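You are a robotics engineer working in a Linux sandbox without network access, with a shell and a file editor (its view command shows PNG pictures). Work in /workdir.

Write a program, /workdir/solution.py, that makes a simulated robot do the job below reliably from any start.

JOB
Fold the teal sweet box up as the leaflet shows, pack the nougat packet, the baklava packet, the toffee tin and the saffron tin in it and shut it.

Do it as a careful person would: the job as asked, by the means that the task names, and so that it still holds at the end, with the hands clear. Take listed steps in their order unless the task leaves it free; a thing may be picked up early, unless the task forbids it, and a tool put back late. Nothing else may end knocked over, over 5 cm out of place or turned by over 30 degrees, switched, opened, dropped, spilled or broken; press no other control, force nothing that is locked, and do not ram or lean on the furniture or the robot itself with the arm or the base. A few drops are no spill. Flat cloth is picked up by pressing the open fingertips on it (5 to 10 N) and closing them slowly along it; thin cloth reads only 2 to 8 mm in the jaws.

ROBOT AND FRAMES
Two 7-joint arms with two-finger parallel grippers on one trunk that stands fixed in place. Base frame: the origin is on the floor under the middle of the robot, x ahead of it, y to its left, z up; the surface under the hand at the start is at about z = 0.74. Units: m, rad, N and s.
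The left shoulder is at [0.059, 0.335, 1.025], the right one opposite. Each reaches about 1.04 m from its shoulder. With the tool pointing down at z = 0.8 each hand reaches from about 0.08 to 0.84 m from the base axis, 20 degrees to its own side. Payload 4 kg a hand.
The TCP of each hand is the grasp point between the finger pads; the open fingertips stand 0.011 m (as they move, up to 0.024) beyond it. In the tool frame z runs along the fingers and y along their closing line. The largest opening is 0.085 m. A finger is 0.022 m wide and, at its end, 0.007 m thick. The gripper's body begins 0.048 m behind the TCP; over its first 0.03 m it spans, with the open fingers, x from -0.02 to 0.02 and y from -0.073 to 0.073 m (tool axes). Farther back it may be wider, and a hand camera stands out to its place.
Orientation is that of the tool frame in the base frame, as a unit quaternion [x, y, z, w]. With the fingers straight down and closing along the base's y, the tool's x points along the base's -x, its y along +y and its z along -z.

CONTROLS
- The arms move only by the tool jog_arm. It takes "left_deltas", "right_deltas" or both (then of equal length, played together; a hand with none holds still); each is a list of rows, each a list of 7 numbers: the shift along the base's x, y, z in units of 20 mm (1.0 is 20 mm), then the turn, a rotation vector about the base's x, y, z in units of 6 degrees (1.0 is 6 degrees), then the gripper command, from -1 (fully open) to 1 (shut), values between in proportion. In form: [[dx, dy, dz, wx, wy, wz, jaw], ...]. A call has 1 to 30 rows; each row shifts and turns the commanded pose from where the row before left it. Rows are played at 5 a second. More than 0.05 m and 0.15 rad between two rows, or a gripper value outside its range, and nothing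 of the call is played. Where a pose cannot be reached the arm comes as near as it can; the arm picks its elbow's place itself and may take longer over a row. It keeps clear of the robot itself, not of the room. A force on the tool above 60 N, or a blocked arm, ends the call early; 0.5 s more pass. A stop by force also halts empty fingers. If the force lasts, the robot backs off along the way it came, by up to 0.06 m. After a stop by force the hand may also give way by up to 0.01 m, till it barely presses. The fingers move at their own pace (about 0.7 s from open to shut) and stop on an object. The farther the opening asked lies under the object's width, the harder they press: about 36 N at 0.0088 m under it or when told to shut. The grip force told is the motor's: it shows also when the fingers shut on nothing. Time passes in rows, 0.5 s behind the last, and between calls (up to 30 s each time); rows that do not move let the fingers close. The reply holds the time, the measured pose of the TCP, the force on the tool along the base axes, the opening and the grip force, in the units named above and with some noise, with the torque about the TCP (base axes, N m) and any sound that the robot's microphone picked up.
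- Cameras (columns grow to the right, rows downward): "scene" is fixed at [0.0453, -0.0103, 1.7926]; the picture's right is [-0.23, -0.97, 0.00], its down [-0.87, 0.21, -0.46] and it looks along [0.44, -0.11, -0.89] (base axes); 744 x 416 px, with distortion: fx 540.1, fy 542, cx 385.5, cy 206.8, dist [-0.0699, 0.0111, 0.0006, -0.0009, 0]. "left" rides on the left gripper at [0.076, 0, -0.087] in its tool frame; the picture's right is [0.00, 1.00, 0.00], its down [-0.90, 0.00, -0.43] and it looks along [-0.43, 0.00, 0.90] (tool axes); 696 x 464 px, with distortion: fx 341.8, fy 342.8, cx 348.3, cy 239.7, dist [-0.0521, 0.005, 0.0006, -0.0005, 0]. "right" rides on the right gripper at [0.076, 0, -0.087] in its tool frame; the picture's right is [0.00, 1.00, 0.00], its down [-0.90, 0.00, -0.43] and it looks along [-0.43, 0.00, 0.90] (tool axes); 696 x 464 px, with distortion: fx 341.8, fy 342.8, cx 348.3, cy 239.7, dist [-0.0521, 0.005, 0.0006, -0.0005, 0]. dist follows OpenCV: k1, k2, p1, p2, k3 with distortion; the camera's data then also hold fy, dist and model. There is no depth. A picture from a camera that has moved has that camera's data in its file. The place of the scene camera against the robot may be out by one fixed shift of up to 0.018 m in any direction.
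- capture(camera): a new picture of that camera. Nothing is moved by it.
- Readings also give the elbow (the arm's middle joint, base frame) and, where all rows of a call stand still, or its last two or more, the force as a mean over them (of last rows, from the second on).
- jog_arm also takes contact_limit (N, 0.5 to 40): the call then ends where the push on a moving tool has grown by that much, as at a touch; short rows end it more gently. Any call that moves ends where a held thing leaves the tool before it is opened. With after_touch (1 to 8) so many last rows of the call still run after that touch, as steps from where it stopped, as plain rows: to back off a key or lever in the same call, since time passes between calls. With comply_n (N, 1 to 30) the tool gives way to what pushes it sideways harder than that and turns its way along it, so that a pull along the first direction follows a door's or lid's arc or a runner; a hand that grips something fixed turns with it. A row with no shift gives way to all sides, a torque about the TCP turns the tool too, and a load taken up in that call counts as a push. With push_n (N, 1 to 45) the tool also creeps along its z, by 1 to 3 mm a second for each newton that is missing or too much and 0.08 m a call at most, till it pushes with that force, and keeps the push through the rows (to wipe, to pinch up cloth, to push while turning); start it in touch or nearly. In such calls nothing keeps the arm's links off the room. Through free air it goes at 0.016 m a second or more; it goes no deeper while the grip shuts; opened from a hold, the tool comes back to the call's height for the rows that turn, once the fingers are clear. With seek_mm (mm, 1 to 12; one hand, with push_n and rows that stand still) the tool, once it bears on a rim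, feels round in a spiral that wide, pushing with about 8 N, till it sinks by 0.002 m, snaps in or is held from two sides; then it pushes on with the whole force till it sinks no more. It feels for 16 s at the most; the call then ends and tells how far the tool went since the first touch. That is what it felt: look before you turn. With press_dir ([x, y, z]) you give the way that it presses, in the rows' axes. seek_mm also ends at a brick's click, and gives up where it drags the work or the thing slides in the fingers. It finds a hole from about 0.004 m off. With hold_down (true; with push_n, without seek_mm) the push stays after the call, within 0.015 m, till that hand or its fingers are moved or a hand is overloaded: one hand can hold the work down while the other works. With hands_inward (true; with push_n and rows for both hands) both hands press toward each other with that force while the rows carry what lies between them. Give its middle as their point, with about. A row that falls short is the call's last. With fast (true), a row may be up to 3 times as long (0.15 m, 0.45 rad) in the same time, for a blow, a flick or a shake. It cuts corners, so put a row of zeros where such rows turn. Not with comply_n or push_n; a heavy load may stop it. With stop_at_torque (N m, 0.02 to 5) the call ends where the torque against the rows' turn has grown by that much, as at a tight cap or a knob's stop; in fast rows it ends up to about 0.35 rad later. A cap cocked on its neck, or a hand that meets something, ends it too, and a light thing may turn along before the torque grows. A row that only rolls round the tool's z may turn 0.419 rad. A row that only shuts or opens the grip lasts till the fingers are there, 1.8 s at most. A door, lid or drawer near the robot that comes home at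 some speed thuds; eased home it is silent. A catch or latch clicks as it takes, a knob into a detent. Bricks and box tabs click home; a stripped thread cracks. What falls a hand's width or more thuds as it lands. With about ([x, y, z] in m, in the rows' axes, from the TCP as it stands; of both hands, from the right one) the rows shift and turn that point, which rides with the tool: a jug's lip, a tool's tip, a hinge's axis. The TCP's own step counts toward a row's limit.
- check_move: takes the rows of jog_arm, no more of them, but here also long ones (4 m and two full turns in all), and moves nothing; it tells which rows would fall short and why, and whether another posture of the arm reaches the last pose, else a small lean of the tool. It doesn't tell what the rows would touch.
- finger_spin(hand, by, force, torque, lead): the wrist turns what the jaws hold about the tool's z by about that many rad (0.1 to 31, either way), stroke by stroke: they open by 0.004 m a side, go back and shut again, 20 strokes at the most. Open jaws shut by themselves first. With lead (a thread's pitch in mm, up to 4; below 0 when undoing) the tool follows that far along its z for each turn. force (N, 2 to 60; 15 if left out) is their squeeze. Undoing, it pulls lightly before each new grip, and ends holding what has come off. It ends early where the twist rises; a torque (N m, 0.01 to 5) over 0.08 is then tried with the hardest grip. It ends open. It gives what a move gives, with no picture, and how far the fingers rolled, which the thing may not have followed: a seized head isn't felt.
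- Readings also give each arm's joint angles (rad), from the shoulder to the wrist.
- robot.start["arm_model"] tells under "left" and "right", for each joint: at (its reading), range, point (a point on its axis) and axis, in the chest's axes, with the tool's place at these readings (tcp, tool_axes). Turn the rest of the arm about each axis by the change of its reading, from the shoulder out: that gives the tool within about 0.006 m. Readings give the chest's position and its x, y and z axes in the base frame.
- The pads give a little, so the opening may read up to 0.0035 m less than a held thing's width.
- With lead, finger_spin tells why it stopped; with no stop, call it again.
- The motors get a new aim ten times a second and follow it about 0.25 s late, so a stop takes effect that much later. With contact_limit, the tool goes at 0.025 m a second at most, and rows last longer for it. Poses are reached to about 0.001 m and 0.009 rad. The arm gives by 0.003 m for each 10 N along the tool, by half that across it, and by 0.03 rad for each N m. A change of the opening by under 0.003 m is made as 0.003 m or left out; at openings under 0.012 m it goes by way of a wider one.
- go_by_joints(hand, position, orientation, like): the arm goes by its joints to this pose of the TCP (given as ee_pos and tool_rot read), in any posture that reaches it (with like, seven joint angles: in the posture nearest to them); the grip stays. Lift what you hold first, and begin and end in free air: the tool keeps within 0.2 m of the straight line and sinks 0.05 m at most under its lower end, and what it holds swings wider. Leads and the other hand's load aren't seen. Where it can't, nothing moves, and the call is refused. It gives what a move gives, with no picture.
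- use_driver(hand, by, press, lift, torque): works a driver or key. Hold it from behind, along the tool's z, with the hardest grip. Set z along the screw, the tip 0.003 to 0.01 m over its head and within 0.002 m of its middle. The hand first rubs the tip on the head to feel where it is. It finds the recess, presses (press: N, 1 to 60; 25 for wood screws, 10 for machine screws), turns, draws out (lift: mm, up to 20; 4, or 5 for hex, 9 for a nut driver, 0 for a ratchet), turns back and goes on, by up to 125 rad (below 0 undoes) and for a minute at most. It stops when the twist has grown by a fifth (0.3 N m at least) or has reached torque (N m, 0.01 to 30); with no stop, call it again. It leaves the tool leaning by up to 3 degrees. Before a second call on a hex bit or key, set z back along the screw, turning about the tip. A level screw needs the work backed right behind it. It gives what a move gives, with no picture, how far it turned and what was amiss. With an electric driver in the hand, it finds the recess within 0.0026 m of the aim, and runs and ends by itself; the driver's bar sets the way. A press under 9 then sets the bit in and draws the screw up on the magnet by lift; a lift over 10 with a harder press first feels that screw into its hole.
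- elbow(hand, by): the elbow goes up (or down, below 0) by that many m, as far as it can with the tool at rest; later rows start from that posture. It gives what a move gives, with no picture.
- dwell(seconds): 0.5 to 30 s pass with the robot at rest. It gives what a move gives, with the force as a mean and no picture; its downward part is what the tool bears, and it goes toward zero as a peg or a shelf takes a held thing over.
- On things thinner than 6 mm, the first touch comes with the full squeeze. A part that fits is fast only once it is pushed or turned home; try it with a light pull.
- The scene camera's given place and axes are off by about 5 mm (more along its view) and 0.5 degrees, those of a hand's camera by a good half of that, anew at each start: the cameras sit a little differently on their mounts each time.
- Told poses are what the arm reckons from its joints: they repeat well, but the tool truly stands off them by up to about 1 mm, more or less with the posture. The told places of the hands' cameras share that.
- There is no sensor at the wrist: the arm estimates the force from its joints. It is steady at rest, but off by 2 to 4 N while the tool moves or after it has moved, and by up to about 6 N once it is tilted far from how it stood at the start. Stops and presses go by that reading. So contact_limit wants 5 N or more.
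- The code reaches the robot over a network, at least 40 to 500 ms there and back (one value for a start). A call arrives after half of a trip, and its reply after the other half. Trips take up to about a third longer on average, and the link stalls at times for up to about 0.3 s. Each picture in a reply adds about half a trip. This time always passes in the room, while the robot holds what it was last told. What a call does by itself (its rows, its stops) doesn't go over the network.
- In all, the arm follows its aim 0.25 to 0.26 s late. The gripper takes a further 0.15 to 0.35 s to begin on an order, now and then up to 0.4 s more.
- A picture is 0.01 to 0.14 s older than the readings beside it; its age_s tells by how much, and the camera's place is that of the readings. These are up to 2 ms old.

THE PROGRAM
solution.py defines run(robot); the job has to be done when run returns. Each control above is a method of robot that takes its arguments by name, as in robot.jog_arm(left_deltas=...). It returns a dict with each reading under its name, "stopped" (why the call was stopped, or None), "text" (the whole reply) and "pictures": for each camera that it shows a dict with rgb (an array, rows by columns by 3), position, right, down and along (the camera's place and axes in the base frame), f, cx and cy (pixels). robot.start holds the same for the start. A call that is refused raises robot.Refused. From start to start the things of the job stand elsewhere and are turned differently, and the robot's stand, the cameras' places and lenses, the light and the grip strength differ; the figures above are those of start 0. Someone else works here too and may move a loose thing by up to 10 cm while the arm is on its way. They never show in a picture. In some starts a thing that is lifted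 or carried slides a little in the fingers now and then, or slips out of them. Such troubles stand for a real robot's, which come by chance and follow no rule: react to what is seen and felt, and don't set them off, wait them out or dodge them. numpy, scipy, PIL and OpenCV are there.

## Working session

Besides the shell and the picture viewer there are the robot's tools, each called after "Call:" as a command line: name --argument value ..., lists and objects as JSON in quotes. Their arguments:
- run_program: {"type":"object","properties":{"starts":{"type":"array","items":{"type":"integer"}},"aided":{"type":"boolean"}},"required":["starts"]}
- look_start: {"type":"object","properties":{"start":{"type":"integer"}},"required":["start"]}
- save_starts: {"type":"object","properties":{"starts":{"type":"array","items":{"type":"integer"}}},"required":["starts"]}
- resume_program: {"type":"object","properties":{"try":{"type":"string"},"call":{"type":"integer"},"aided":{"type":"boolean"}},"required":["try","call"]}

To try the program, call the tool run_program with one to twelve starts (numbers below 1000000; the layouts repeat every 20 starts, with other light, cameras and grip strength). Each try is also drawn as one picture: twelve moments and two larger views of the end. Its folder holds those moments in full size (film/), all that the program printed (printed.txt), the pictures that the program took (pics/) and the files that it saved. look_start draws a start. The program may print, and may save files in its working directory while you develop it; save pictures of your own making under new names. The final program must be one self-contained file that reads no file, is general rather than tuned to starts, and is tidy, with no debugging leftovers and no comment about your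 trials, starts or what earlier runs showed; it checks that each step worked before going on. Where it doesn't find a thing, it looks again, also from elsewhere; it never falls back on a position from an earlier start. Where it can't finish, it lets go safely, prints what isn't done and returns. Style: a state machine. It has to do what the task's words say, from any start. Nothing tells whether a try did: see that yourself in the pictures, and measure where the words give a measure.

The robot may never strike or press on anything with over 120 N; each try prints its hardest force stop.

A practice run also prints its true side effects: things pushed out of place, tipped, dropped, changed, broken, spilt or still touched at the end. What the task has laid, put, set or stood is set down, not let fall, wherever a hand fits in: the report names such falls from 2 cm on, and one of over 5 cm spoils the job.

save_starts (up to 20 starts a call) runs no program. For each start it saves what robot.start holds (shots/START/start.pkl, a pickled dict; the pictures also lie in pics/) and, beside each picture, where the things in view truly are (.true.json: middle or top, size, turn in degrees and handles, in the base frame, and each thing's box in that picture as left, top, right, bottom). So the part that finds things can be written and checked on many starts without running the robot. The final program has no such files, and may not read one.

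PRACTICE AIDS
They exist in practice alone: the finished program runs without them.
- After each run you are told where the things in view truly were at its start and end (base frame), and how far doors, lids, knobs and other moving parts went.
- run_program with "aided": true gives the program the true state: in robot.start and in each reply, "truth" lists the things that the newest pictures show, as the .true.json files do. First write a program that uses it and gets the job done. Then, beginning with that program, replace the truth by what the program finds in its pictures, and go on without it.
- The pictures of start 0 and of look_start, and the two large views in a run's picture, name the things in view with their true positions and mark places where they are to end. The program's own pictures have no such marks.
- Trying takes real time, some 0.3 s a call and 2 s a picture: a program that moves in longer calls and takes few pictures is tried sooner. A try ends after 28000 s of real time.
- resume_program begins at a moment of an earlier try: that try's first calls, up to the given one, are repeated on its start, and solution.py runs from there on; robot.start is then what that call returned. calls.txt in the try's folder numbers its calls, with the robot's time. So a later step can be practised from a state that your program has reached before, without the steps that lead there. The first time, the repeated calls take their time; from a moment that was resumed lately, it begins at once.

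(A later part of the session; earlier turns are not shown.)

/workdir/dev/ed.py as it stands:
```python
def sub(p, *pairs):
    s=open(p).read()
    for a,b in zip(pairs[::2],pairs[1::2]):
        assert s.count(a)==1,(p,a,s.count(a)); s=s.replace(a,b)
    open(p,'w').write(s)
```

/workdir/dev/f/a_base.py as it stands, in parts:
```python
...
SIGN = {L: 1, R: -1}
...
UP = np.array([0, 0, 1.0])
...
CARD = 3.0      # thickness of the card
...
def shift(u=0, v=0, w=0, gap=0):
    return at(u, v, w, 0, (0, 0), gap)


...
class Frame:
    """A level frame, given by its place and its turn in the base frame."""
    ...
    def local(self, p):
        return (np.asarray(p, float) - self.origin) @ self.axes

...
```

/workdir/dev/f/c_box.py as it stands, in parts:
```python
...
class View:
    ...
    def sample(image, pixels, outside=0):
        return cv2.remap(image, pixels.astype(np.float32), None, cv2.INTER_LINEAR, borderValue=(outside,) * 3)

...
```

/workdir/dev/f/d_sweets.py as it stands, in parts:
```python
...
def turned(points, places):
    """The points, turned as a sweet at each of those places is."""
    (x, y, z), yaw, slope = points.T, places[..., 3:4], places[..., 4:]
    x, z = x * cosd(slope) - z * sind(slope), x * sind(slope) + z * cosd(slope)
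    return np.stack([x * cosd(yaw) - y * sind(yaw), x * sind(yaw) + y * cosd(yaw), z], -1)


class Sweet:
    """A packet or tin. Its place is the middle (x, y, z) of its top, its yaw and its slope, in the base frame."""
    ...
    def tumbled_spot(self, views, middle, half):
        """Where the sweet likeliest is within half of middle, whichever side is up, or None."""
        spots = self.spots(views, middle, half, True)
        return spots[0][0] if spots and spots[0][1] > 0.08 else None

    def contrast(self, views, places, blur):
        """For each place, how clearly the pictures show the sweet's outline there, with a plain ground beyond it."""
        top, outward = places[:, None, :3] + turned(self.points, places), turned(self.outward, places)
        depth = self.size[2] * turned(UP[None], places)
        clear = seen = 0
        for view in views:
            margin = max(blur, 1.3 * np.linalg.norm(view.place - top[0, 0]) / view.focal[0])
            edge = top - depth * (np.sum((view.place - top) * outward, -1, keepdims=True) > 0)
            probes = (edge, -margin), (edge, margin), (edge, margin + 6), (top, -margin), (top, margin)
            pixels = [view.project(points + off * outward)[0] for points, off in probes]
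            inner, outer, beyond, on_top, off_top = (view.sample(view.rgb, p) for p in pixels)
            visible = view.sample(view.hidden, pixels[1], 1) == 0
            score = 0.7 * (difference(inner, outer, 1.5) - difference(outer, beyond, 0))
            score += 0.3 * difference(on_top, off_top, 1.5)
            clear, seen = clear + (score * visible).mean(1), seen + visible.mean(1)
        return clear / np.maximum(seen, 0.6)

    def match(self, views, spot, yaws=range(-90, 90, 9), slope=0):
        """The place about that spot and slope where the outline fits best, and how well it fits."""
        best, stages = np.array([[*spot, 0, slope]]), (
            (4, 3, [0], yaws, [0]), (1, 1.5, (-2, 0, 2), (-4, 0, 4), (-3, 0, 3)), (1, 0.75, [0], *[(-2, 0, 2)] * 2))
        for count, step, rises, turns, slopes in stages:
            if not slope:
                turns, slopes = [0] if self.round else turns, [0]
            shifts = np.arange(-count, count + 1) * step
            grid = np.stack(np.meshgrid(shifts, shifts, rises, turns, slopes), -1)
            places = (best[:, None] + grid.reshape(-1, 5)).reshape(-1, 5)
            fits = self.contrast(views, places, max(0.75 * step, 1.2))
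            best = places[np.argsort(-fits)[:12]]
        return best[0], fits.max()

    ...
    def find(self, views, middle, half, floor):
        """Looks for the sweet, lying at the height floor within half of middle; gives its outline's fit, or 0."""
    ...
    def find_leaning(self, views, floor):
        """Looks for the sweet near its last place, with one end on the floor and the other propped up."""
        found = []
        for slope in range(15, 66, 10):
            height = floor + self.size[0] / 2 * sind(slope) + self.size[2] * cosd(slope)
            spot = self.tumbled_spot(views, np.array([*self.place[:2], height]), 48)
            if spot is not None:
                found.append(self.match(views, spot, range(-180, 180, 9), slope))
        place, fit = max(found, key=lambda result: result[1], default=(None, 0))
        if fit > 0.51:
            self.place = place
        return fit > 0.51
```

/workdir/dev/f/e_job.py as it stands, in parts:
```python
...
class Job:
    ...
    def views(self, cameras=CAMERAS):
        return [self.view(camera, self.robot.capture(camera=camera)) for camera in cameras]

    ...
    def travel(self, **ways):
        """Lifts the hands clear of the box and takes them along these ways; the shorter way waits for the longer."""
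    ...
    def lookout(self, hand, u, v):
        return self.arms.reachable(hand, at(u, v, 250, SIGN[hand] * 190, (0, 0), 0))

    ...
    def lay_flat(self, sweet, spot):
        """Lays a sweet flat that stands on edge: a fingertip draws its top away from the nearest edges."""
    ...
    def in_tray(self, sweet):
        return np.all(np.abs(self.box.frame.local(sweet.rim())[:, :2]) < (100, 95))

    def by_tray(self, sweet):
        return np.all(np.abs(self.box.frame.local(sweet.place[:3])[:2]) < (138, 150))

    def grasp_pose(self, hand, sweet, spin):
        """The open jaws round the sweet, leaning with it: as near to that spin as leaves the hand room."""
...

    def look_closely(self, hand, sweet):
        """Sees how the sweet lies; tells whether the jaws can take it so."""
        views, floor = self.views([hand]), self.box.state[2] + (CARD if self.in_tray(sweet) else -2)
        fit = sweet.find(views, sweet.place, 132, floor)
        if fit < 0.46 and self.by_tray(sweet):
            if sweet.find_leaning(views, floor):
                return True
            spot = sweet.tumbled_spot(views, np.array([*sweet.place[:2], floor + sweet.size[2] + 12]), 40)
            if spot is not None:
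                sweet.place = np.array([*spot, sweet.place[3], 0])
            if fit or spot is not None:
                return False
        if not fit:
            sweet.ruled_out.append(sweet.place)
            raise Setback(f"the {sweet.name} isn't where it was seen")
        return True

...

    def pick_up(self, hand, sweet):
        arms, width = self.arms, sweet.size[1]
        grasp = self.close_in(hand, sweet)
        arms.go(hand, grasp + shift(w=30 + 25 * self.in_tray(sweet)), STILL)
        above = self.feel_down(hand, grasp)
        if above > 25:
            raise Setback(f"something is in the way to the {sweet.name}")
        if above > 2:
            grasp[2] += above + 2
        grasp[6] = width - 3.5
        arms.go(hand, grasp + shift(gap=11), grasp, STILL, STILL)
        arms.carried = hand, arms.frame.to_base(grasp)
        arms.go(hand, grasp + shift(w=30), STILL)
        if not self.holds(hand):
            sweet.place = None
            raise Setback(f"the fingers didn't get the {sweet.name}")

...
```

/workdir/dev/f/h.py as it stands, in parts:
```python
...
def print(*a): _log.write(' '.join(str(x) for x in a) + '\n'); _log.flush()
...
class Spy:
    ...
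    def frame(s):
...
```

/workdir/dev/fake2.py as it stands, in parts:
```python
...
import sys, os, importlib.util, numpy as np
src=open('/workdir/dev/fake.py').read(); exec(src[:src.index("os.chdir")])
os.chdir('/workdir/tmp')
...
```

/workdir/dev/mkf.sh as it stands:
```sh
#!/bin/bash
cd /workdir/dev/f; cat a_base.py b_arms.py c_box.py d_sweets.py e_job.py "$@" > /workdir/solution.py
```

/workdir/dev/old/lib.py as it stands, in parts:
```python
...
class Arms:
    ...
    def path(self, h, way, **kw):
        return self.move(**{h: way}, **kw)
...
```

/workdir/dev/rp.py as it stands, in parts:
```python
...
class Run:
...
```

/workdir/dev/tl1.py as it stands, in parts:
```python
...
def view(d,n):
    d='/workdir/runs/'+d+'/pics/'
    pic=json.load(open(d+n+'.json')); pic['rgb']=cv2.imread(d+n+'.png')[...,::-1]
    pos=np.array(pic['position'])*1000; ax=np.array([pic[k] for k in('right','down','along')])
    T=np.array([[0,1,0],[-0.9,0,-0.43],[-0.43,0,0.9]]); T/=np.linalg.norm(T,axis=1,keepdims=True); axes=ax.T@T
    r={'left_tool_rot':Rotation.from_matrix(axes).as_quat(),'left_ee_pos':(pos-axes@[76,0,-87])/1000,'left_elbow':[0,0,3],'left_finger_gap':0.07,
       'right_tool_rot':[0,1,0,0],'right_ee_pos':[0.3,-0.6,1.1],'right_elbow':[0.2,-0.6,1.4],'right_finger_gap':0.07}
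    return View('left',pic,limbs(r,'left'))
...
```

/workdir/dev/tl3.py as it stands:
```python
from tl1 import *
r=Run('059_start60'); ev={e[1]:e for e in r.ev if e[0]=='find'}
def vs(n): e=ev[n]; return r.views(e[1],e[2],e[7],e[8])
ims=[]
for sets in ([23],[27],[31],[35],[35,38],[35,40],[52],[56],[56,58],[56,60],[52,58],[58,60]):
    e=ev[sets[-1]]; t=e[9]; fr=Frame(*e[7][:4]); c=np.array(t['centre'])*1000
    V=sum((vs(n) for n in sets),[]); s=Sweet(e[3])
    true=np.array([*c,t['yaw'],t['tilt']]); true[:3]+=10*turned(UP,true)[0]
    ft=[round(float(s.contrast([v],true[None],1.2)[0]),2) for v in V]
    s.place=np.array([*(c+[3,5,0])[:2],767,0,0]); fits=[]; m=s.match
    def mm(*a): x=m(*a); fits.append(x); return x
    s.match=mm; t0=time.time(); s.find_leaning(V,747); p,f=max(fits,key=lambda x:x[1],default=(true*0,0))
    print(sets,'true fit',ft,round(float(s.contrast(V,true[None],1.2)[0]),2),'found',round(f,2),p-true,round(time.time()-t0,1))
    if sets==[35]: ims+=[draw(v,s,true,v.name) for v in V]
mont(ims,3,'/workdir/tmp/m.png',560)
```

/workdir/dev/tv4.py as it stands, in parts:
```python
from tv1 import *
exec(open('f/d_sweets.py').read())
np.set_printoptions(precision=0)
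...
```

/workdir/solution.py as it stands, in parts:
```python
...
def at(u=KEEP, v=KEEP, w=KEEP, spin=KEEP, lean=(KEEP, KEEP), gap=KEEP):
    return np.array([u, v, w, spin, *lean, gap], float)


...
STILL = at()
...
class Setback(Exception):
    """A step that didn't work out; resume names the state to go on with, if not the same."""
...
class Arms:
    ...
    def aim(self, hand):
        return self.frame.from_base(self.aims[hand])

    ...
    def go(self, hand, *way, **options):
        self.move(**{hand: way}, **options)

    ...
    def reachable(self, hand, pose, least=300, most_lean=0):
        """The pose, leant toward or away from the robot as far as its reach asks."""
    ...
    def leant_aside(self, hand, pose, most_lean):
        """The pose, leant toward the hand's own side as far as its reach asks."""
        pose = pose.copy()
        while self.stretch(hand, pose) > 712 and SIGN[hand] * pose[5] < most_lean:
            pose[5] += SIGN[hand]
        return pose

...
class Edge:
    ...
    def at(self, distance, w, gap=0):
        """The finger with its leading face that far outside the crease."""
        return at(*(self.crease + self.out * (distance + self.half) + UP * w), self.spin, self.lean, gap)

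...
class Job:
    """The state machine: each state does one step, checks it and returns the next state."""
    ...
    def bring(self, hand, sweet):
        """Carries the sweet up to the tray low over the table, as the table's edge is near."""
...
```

View /workdir/tmp/m.png

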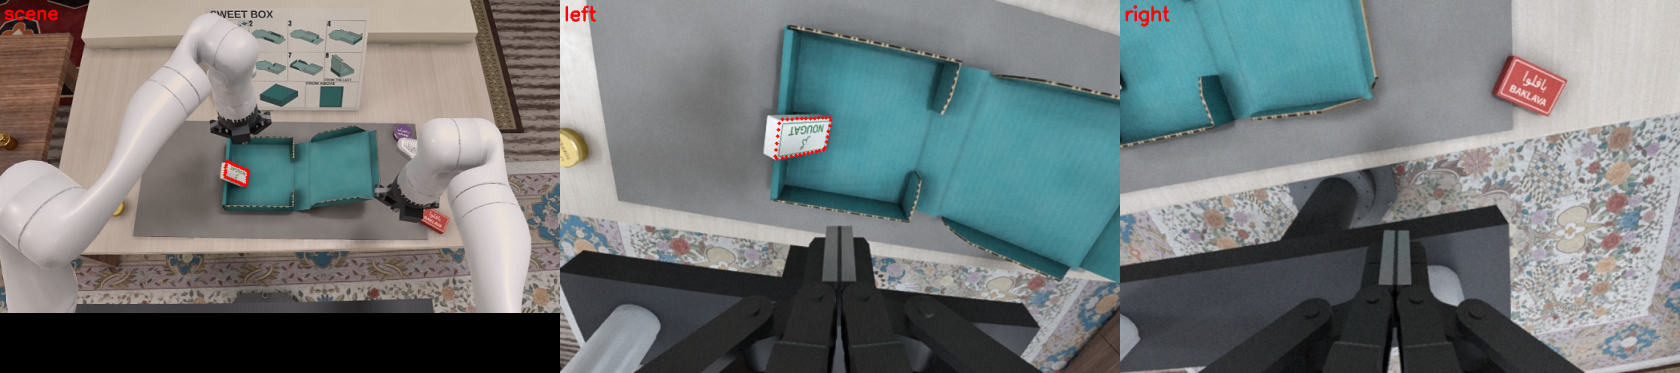

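```bash
cd /workdir/dev; cat > /tmp/e4.py <<'EOF'
import sys,os; sys.path.insert(0,'/workdir/dev'); os.chdir('/workdir/dev')
from ed import sub
sub('f/d_sweets.py',
'''        depth = self.size[2] * turned(UP[None], places)
''','''        normal = turned(UP[None], places)
''',
'''            edge = top - depth * (np.sum((view.place - top) * outward, -1, keepdims=True) > 0)
''','''            sight = view.place - top
            edge = top - self.size[2] * normal * (np.sum(sight * outward, -1, keepdims=True) > 0)
''',
'''            visible = view.sample(view.hidden, pixels[1], 1) == 0
''','''            facing = np.sum(sight * normal, -1) > 0.25 * np.linalg.norm(sight, axis=-1)
            visible = facing & (view.sample(view.hidden, pixels[1], 1) == 0)
''',
'''        best, stages = np.array([[*spot, 0, slope]]), (
            (4, 3, [0], yaws, [0]), (1, 1.5, (-2, 0, 2), (-4, 0, 4), (-3, 0, 3)), (1, 0.75, [0], *[(-2, 0, 2)] * 2))
        for count, step, rises, turns, slopes in stages:
''','''        best, stages = np.array([[*spot, 0, slope]]), (
            (7 if slope else 4, 3, [0], yaws, [0]),
            (1, 1.5, (-2, 0, 2), (-4, 0, 4), (-3, 0, 3)),
            (1, 0.75, [0], (-2, 0, 2), (-2, 0, 2)))
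        for count, step, rises, turns, slopes in stages:
''')
EOF
python3 /tmp/e4.py; python3 tl3.py
cat > tl4.py <<'EOF'
from tl1 import *
for d in sys.argv[1:]:
    r=Run(d)
    for e in r.ev:
        if e[0]!='find' or len(e[2])<3 or not e[9]: continue
        fr=Frame(*e[7][:4]); t=e[9]; c=fr.local(np.array(t['centre'])*1000)
        if np.abs(c[:2]).max()>150 or e[1]>(130 if '039' in d else 999): continue
        V=r.views(e[1],e[2],e[7],e[8]); s=Sweet(e[3]); s.place=np.array([*np.array(t['centre'])*1000,0,0]); fits=[]; m=s.match
        def mm(*a): x=m(*a); fits.append(x); return x
        s.match=mm; s.find_leaning(V[:2],747); p,f=max(fits,key=lambda x:x[1],default=(np.zeros(5),0))
        print(d,e[1],e[3][:3],'true',c,t['yaw'],t.get('tilt'),'lean %.2f'%f,fr.local(p[:3]),p[3:])
EOF
python3 tl4.py 039_start60 040_start60
```

```text
[23] true fit [0.54, 0.0, 0.0] 0.54 found 0.61 [-2.2 -2.2  2.4 -1.   0. ] 10.8
[27] true fit [0.54, 0.0, 0.0] 0.54 found 0.6 [-1.4 -1.9  2.4 -2.  -1. ] 10.3
[31] true fit [0.54, 0.0, 0.0] 0.54 found 0.61 [-1.7 -1.9  2.4 -1.  -1. ] 9.9
[35] true fit [0.52, 0.49, 0.02] 0.51 found 0.59 [-0.4 -1.7  0.4  0.   1. ] 10.9
[35, 38] true fit [0.52, 0.49, 0.02, 0.0] 0.51 found 0.59 [-0.4 -1.7  0.4  0.   1. ] 14.6
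[35, 40] true fit [0.52, 0.49, 0.02, 0.0] 0.51 found 0.59 [-0.4 -1.7  0.4  0.   1. ] 14.0
[52] true fit [0.55, 0.0, 0.02] 0.55 found 0.61 [-0.7 -1.8 -2.5 -2.  -1. ] 11.1
[56] true fit [0.55, 0.0, 0.0] 0.55 found 0.6 [-1.5 -1.8  1.5  0.  -1. ] 11.1
[56, 58] true fit [0.55, 0.0, 0.0, 0.44] 0.54 found 0.61 [ 0.  -1.8 -0.5  0.  -2. ] 14.2
[56, 60] true fit [0.55, 0.0, 0.0, 0.0] 0.55 found 0.6 [-1.5 -1.8  1.5  0.  -1. ] 13.9
[52, 58] true fit [0.55, 0.0, 0.02, 0.44] 0.54 found 0.6 [ 0.  -0.8 -0.5  0.   0. ] 13.6
[58, 60] true fit [0.44, 0.0] 0.44 found 0.64 [ 0.5 -1.3 -0.5  2.  -1. ] 7.3
039_start60 95 bak true [-81.8 -29.1  25.7] -91.0 90 lean 0.45 [-90.  -37.4  40.6] [97. 30.]
039_start60 111 bak true [-82.1 -29.2  25.7] -91.0 90 lean 0.45 [-90.3 -38.2  40.6] [97. 30.]
039_start60 127 bak true [-81.9 -29.3  25.7] -91.0 90 lean 0.45 [-90.1 -37.5  40.6] [97. 30.]
040_start60 41 tof true [15.  71.9 28.7] -2.0 90 lean 0.46 [11.  72.6 34.6] [39. 42.]
040_start60 45 tof true [15.5 72.2 28.7] -2.0 90 lean 0.46 [16.  71.7 35.2] [86. 32.]
040_start60 49 tof true [15.  71.4 28.7] -2.0 90 lean 0.47 [12.1 77.3 35.2] [12. 35.]
040_start60 53 tof true [14.4 71.8 28.7] -2.0 90 lean 0.44 [11.7 79.4 36.3] [-81.  68.]
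040_start60 64 tof true [14.9 71.6 28.7] -2.0 90 lean 0.46 [10.4 70.8 36.6] [36. 42.]
040_start60 68 tof true [15.5 72.2 28.7] -2.0 90 lean 0.46 [15.8 71.7 35.2] [86. 32.]
040_start60 72 tof true [15.1 71.4 28.7] -2.0 90 lean 0.46 [12.2 77.3 35.2] [12. 35.]
040_start60 76 tof true [14.5 71.6 28.7] -2.0 90 lean 0.43 [11.  79.3 36.3] [-79.  66.]
040_start60 89 tof true [13.8 36.8 11.7] -69.0 180 lean 0.63 [ 2.7 33.4 36.6] [18. 40.]
040_start60 127 bak true [-79.1 -29.1  25.7] -92.0 90 lean 0.49 [-87.4 -35.1  40.6] [97. 30.]
040_start60 143 bak true [-80.4 -27.3  25.7] -92.0 90 lean 0.47 [-89.  -37.3  42.6] [99. 30.]
040_start60 159 bak true [-80.4 -25.2  25.7] -92.0 90 lean 0.47 [-87.7 -34.1  40.6] [99. 30.]
040_start60 175 bak true [-46.5 -24.3  12.7] -92.0 180 lean 0.58 [-51.5 -30.2  38.7] [96. 28.]
040_start60 213 saf true [-5.5 15.2 26.7] -143.0 43 lean 0.61 [-2.4 26.8 36.3] [-119.   62.]
```

```bash
cd /workdir/dev; cat > /tmp/e5.py <<'EOF'
import sys,os,re; sys.path.insert(0,'/workdir/dev'); os.chdir('/workdir/dev')
from ed import sub
s=open('f/e_job.py').read()
a=s.index('    def look_closely('); b=s.index('    def pick_up(')
s=s[:a]+'''    def floor_under(self, sweet):
        return self.box.state[2] + (CARD if self.in_tray(sweet) else -2)

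    def close_in(self, hand, sweet):
        """Brings the open jaws over the sweet by ever closer looks; gives the pose that has them round it."""
        grasp = self.grasp_pose(hand, sweet, SIGN[hand] * 250)
        for height in (100, 55, 55, 55):
            self.travel(**{hand: [grasp + shift(w=height)]})
            before, spin = sweet.place, grasp[3]
            fit = sweet.find(self.views([hand]), before, 132, self.floor_under(sweet))
            if self.by_tray(sweet) and (not fit or fit < 0.46 and height < 100):
                return self.close_in_on_tumbled(hand, sweet)
            if not fit:
                sweet.ruled_out.append(before)
                raise Setback(f"the {sweet.name} isn't where it was seen")
            grasp = self.grasp_pose(hand, sweet, spin)
            if height < 100 and np.linalg.norm((sweet.place - before)[:2]) < 10 and abs(grasp[3] - spin) < 15:
                return grasp
        raise Setback(f"the {sweet.name} keeps moving")

    def close_in_on_tumbled(self, hand, sweet):
        """Looks from above at a sweet that doesn't lie flat: one that leans is taken so, one on edge is laid flat."""
        self.travel(**{hand: [self.lookout(hand, *self.arms.frame.local(sweet.place[:3])[:2]) - shift(w=60)]})
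        views, floor = self.views(("scene", hand)), self.floor_under(sweet)
        if sweet.find_leaning(views, floor):
            grasp = self.grasp_pose(hand, sweet, SIGN[hand] * 250)
            self.travel(**{hand: [grasp + shift(w=55)]})
            return grasp
        spot = sweet.tumbled_spot(views, np.array([*sweet.place[:2], floor + 32]), 40)
        if spot is None:
            sweet.ruled_out.append(sweet.place)
        else:
            self.lay_flat(sweet, spot)
        raise Setback(f"the {sweet.name} isn't seen lying flat")

'''+s[b:]
open('f/e_job.py','w').write(s)
sub('f/d_sweets.py','range(-180, 180, 9), slope','range(-180, 180, 12), slope','''        if fit > 0.51:
            self.place = place
        return fit > 0.51
''','''        if fit <= 0.53:
            return 0
        self.place = place
        return fit
''')
EOF
python3 /tmp/e5.py; python3 tl3.py | cut -c1-140; sed -n '/def seek/,/def tuck/p' f/e_job.py | sed -n '1,200p' | sed -n '/def pick_up/,/# Shutting/p'
```

```text
[23] true fit [0.54, 0.0, 0.0] 0.54 found 0.61 [-1.4 -2.2  2.4 -2.  -1. ] 9.1
[27] true fit [0.54, 0.0, 0.0] 0.54 found 0.6 [-1.4 -1.9  2.4 -2.  -1. ] 10.3
[31] true fit [0.54, 0.0, 0.0] 0.54 found 0.61 [-1.7 -1.9  2.4 -2.  -1. ] 10.5
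[35] true fit [0.52, 0.49, 0.02] 0.51 found 0.59 [-0.4 -1.7  0.4  0.   1. ] 10.1
[35, 38] true fit [0.52, 0.49, 0.02, 0.0] 0.51 found 0.59 [-0.4 -1.7  0.4  0.   1. ] 14.8
[35, 40] true fit [0.52, 0.49, 0.02, 0.0] 0.51 found 0.59 [-0.4 -1.7  0.4  0.   1. ] 15.1
[52] true fit [0.55, 0.0, 0.02] 0.55 found 0.61 [-0.7 -1.8 -2.5 -2.  -1. ] 11.2
[56] true fit [0.55, 0.0, 0.0] 0.55 found 0.6 [-1.5 -1.8  1.5  0.  -2. ] 10.1
[56, 58] true fit [0.55, 0.0, 0.0, 0.44] 0.54 found 0.61 [ 0.  -1.8 -0.5  0.  -2. ] 15.3
[56, 60] true fit [0.55, 0.0, 0.0, 0.0] 0.55 found 0.6 [-1.5 -1.8  1.5  0.  -2. ] 13.1
[52, 58] true fit [0.55, 0.0, 0.02, 0.44] 0.54 found 0.6 [ 0.  -0.8  1.5  0.  -1. ] 12.4
[58, 60] true fit [0.44, 0.0] 0.44 found 0.64 [ 0.5 -1.3 -0.5  2.  -1. ] 6.9
    def pick_up(self, hand, sweet):
        arms, width = self.arms, sweet.size[1]
        grasp = self.close_in(hand, sweet)
        arms.go(hand, grasp + shift(w=30 + 25 * self.in_tray(sweet)), STILL)
        above = self.feel_down(hand, grasp)
        if above > 25:
            raise Setback(f"something is in the way to the {sweet.name}")
        if above > 2:
            grasp[2] += above + 2
        grasp[6] = width - 3.5
        arms.go(hand, grasp + shift(gap=11), grasp, STILL, STILL)
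        arms.carried = hand, arms.frame.to_base(grasp)
        arms.go(hand, grasp + shift(w=30), STILL)
        if not self.holds(hand):
            sweet.place = None
            raise Setback(f"the fingers didn't get the {sweet.name}")

    def bring(self, hand, sweet):
        """Carries the sweet up to the tray low over the table, as the table's edge is near."""
        arms = self.arms

        def low(*points):
            way = [arms.reachable(hand, at(u, v, 36, spin, (0, 0)), 260, 15) for u, v, spin in points]
            arms.go(hand, *way, step=34)
        u, v, _, spin = arms.aim(hand)[:4]
        if sweet.place[4]:
            return arms.go(hand, arms.reachable(hand, at(u, v, 100, spin, (0, 0)), 260, 15))
        if hand == L and v > 160:
            low((np.clip(u, -60, 60), 160, 270))
        if hand == R and v < -330:
            # Only with its narrow side toward it does the hand get past the raised lid.
            low((max(u, -110), min(v, -445), spin))
            arms.go(R, at(spin=-45), swing=20)
            low((-149, -400, -35), (-149, -365, -18))
        u, v, _, spin = arms.aim(hand)[:4]
        if u < -100 and v < -150 and abs(spin) < 35:
            low(*[(-149, stop, np.clip(spin, -18, 18)) for stop in (v, sweet.slot[1])])

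    def put_in(self, hand, sweet):
        arms, spin = self.arms, 270 if hand == L else -90
        droop = sweet.size[0] / 2 * sind(max(sweet.place[4] - MOST_SLOPE, 0))
        self.bring(hand, sweet)
        for _ in range(3):
            lean = arms.reachable(hand, arms.leant_aside(hand, at(*sweet.slot, 110, spin, (0, 0)), 20))[4:6]
            place = standing(*sweet.slot, CARD, spin, lean, arms.aim(hand)[6])
            self.travel(**{hand: [place + shift(w=72)]})
            if not self.holds(hand):
                raise Setback(f"the {sweet.name} slipped out")
            before = arms.frame
            _, view = self.look(cameras=("scene", hand))
            if np.linalg.norm(arms.frame.origin - before.origin) > 12:
                continue
            top = before.point([*sweet.slot, CARD + 70 + sweet.size[2]])
            seen, fit = sweet.match([view], top, [before.yaw + 90])
            place -= shift(v=(before.local(seen[:3])[1] - sweet.slot[1]) * (fit > 0.25))
            arms.go(hand, place + shift(w=66), STILL)
            if self.feel_down(hand, place - shift(w=1.5)) < 18 + droop:
                self.let_go(hand)
                top = arms.frame.point([*sweet.slot, CARD + sweet.size[2]])
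                sweet.place = np.array([*top, arms.frame.yaw + 90, 0])
                return
        raise Setback(f"the {sweet.name} doesn't go into its place")

    def pack(self):
        """Packs one sweet. One that can't be had waits for the next, which may lie in its way."""
        arms, sweet = self.arms, self.unpacked[self.setbacks["pack"] // 4 % len(self.unpacked)]
        self.seek(sweet)
        hand = self.hand_for(sweet.place[:3])
        self.pick_up(hand, sweet)
        self.put_in(hand, sweet)
        sweet.ruled_out.clear()
        middle = arms.frame.origin
        if not (sweet.find(self.views([hand]), middle, 92, middle[2] + CARD) and self.in_tray(sweet)):
            raise Setback(f"the {sweet.name} isn't seen in the box")
        self.unpacked.remove(sweet)
        self.setbacks["pack"] = 0
        return "pack" if self.unpacked else "tuck"

    # Shutting
```

```bash
cd /workdir/dev; cat > f/d3.py <<'EOF'

_put_in = Job.put_in
DROPPED = set()
def put_in(self, hand, sweet):
    if sweet.name in DROPPED or sweet.place[4] or self.by_tray(sweet): return _put_in(self, hand, sweet)
    arms = self.arms; rng = np.random.default_rng(int(abs(self.home.origin[0] * 977)) + len(DROPPED))
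    self.bring(hand, sweet); DROPPED.add(sweet.name)
    if hand == L: u, v, spin = rng.uniform(-45, 45), rng.uniform(62, 84) if sweet.round or rng.random() < 0.75 else rng.uniform(108, 122), 270 + rng.uniform(-12, 12)
    else: u, v, spin = rng.uniform(-90, -68), sweet.slot[1], rng.uniform(-55, -15)
    self.travel(**{hand: [arms.reachable(hand, arms.leant_aside(hand, at(u, v, 70, spin, (0, 0)), 20), 260, 15)]})
    print("DROP", sweet.name, hand, round(u), round(v), round(spin))
    try: arms.go(hand, at(gap=arms.aim(hand)[6] + 14), STILL, STILL, STILL)
    except Setback: pass
    raise Setback("dropped on purpose")
Job.put_in = put_in
EOF
./mkf.sh; python3 fake2.py 0 7; awk 'length>120' /workdir/solution.py; ./mkf.sh h.py d3.py; python3 -c "import ast;ast.parse(open('/workdir/solution.py').read())"
```

```text
The box is folded, packed and shut.
0 ok 381.5 152 (291, 'r', 'land2', -180) (690, 'l', 'approach', 180)
The box is folded, packed and shut.
7 ok 381.0 152 (413, 'l', 'approach', 180) (729, 'l', 'run', 180)
```

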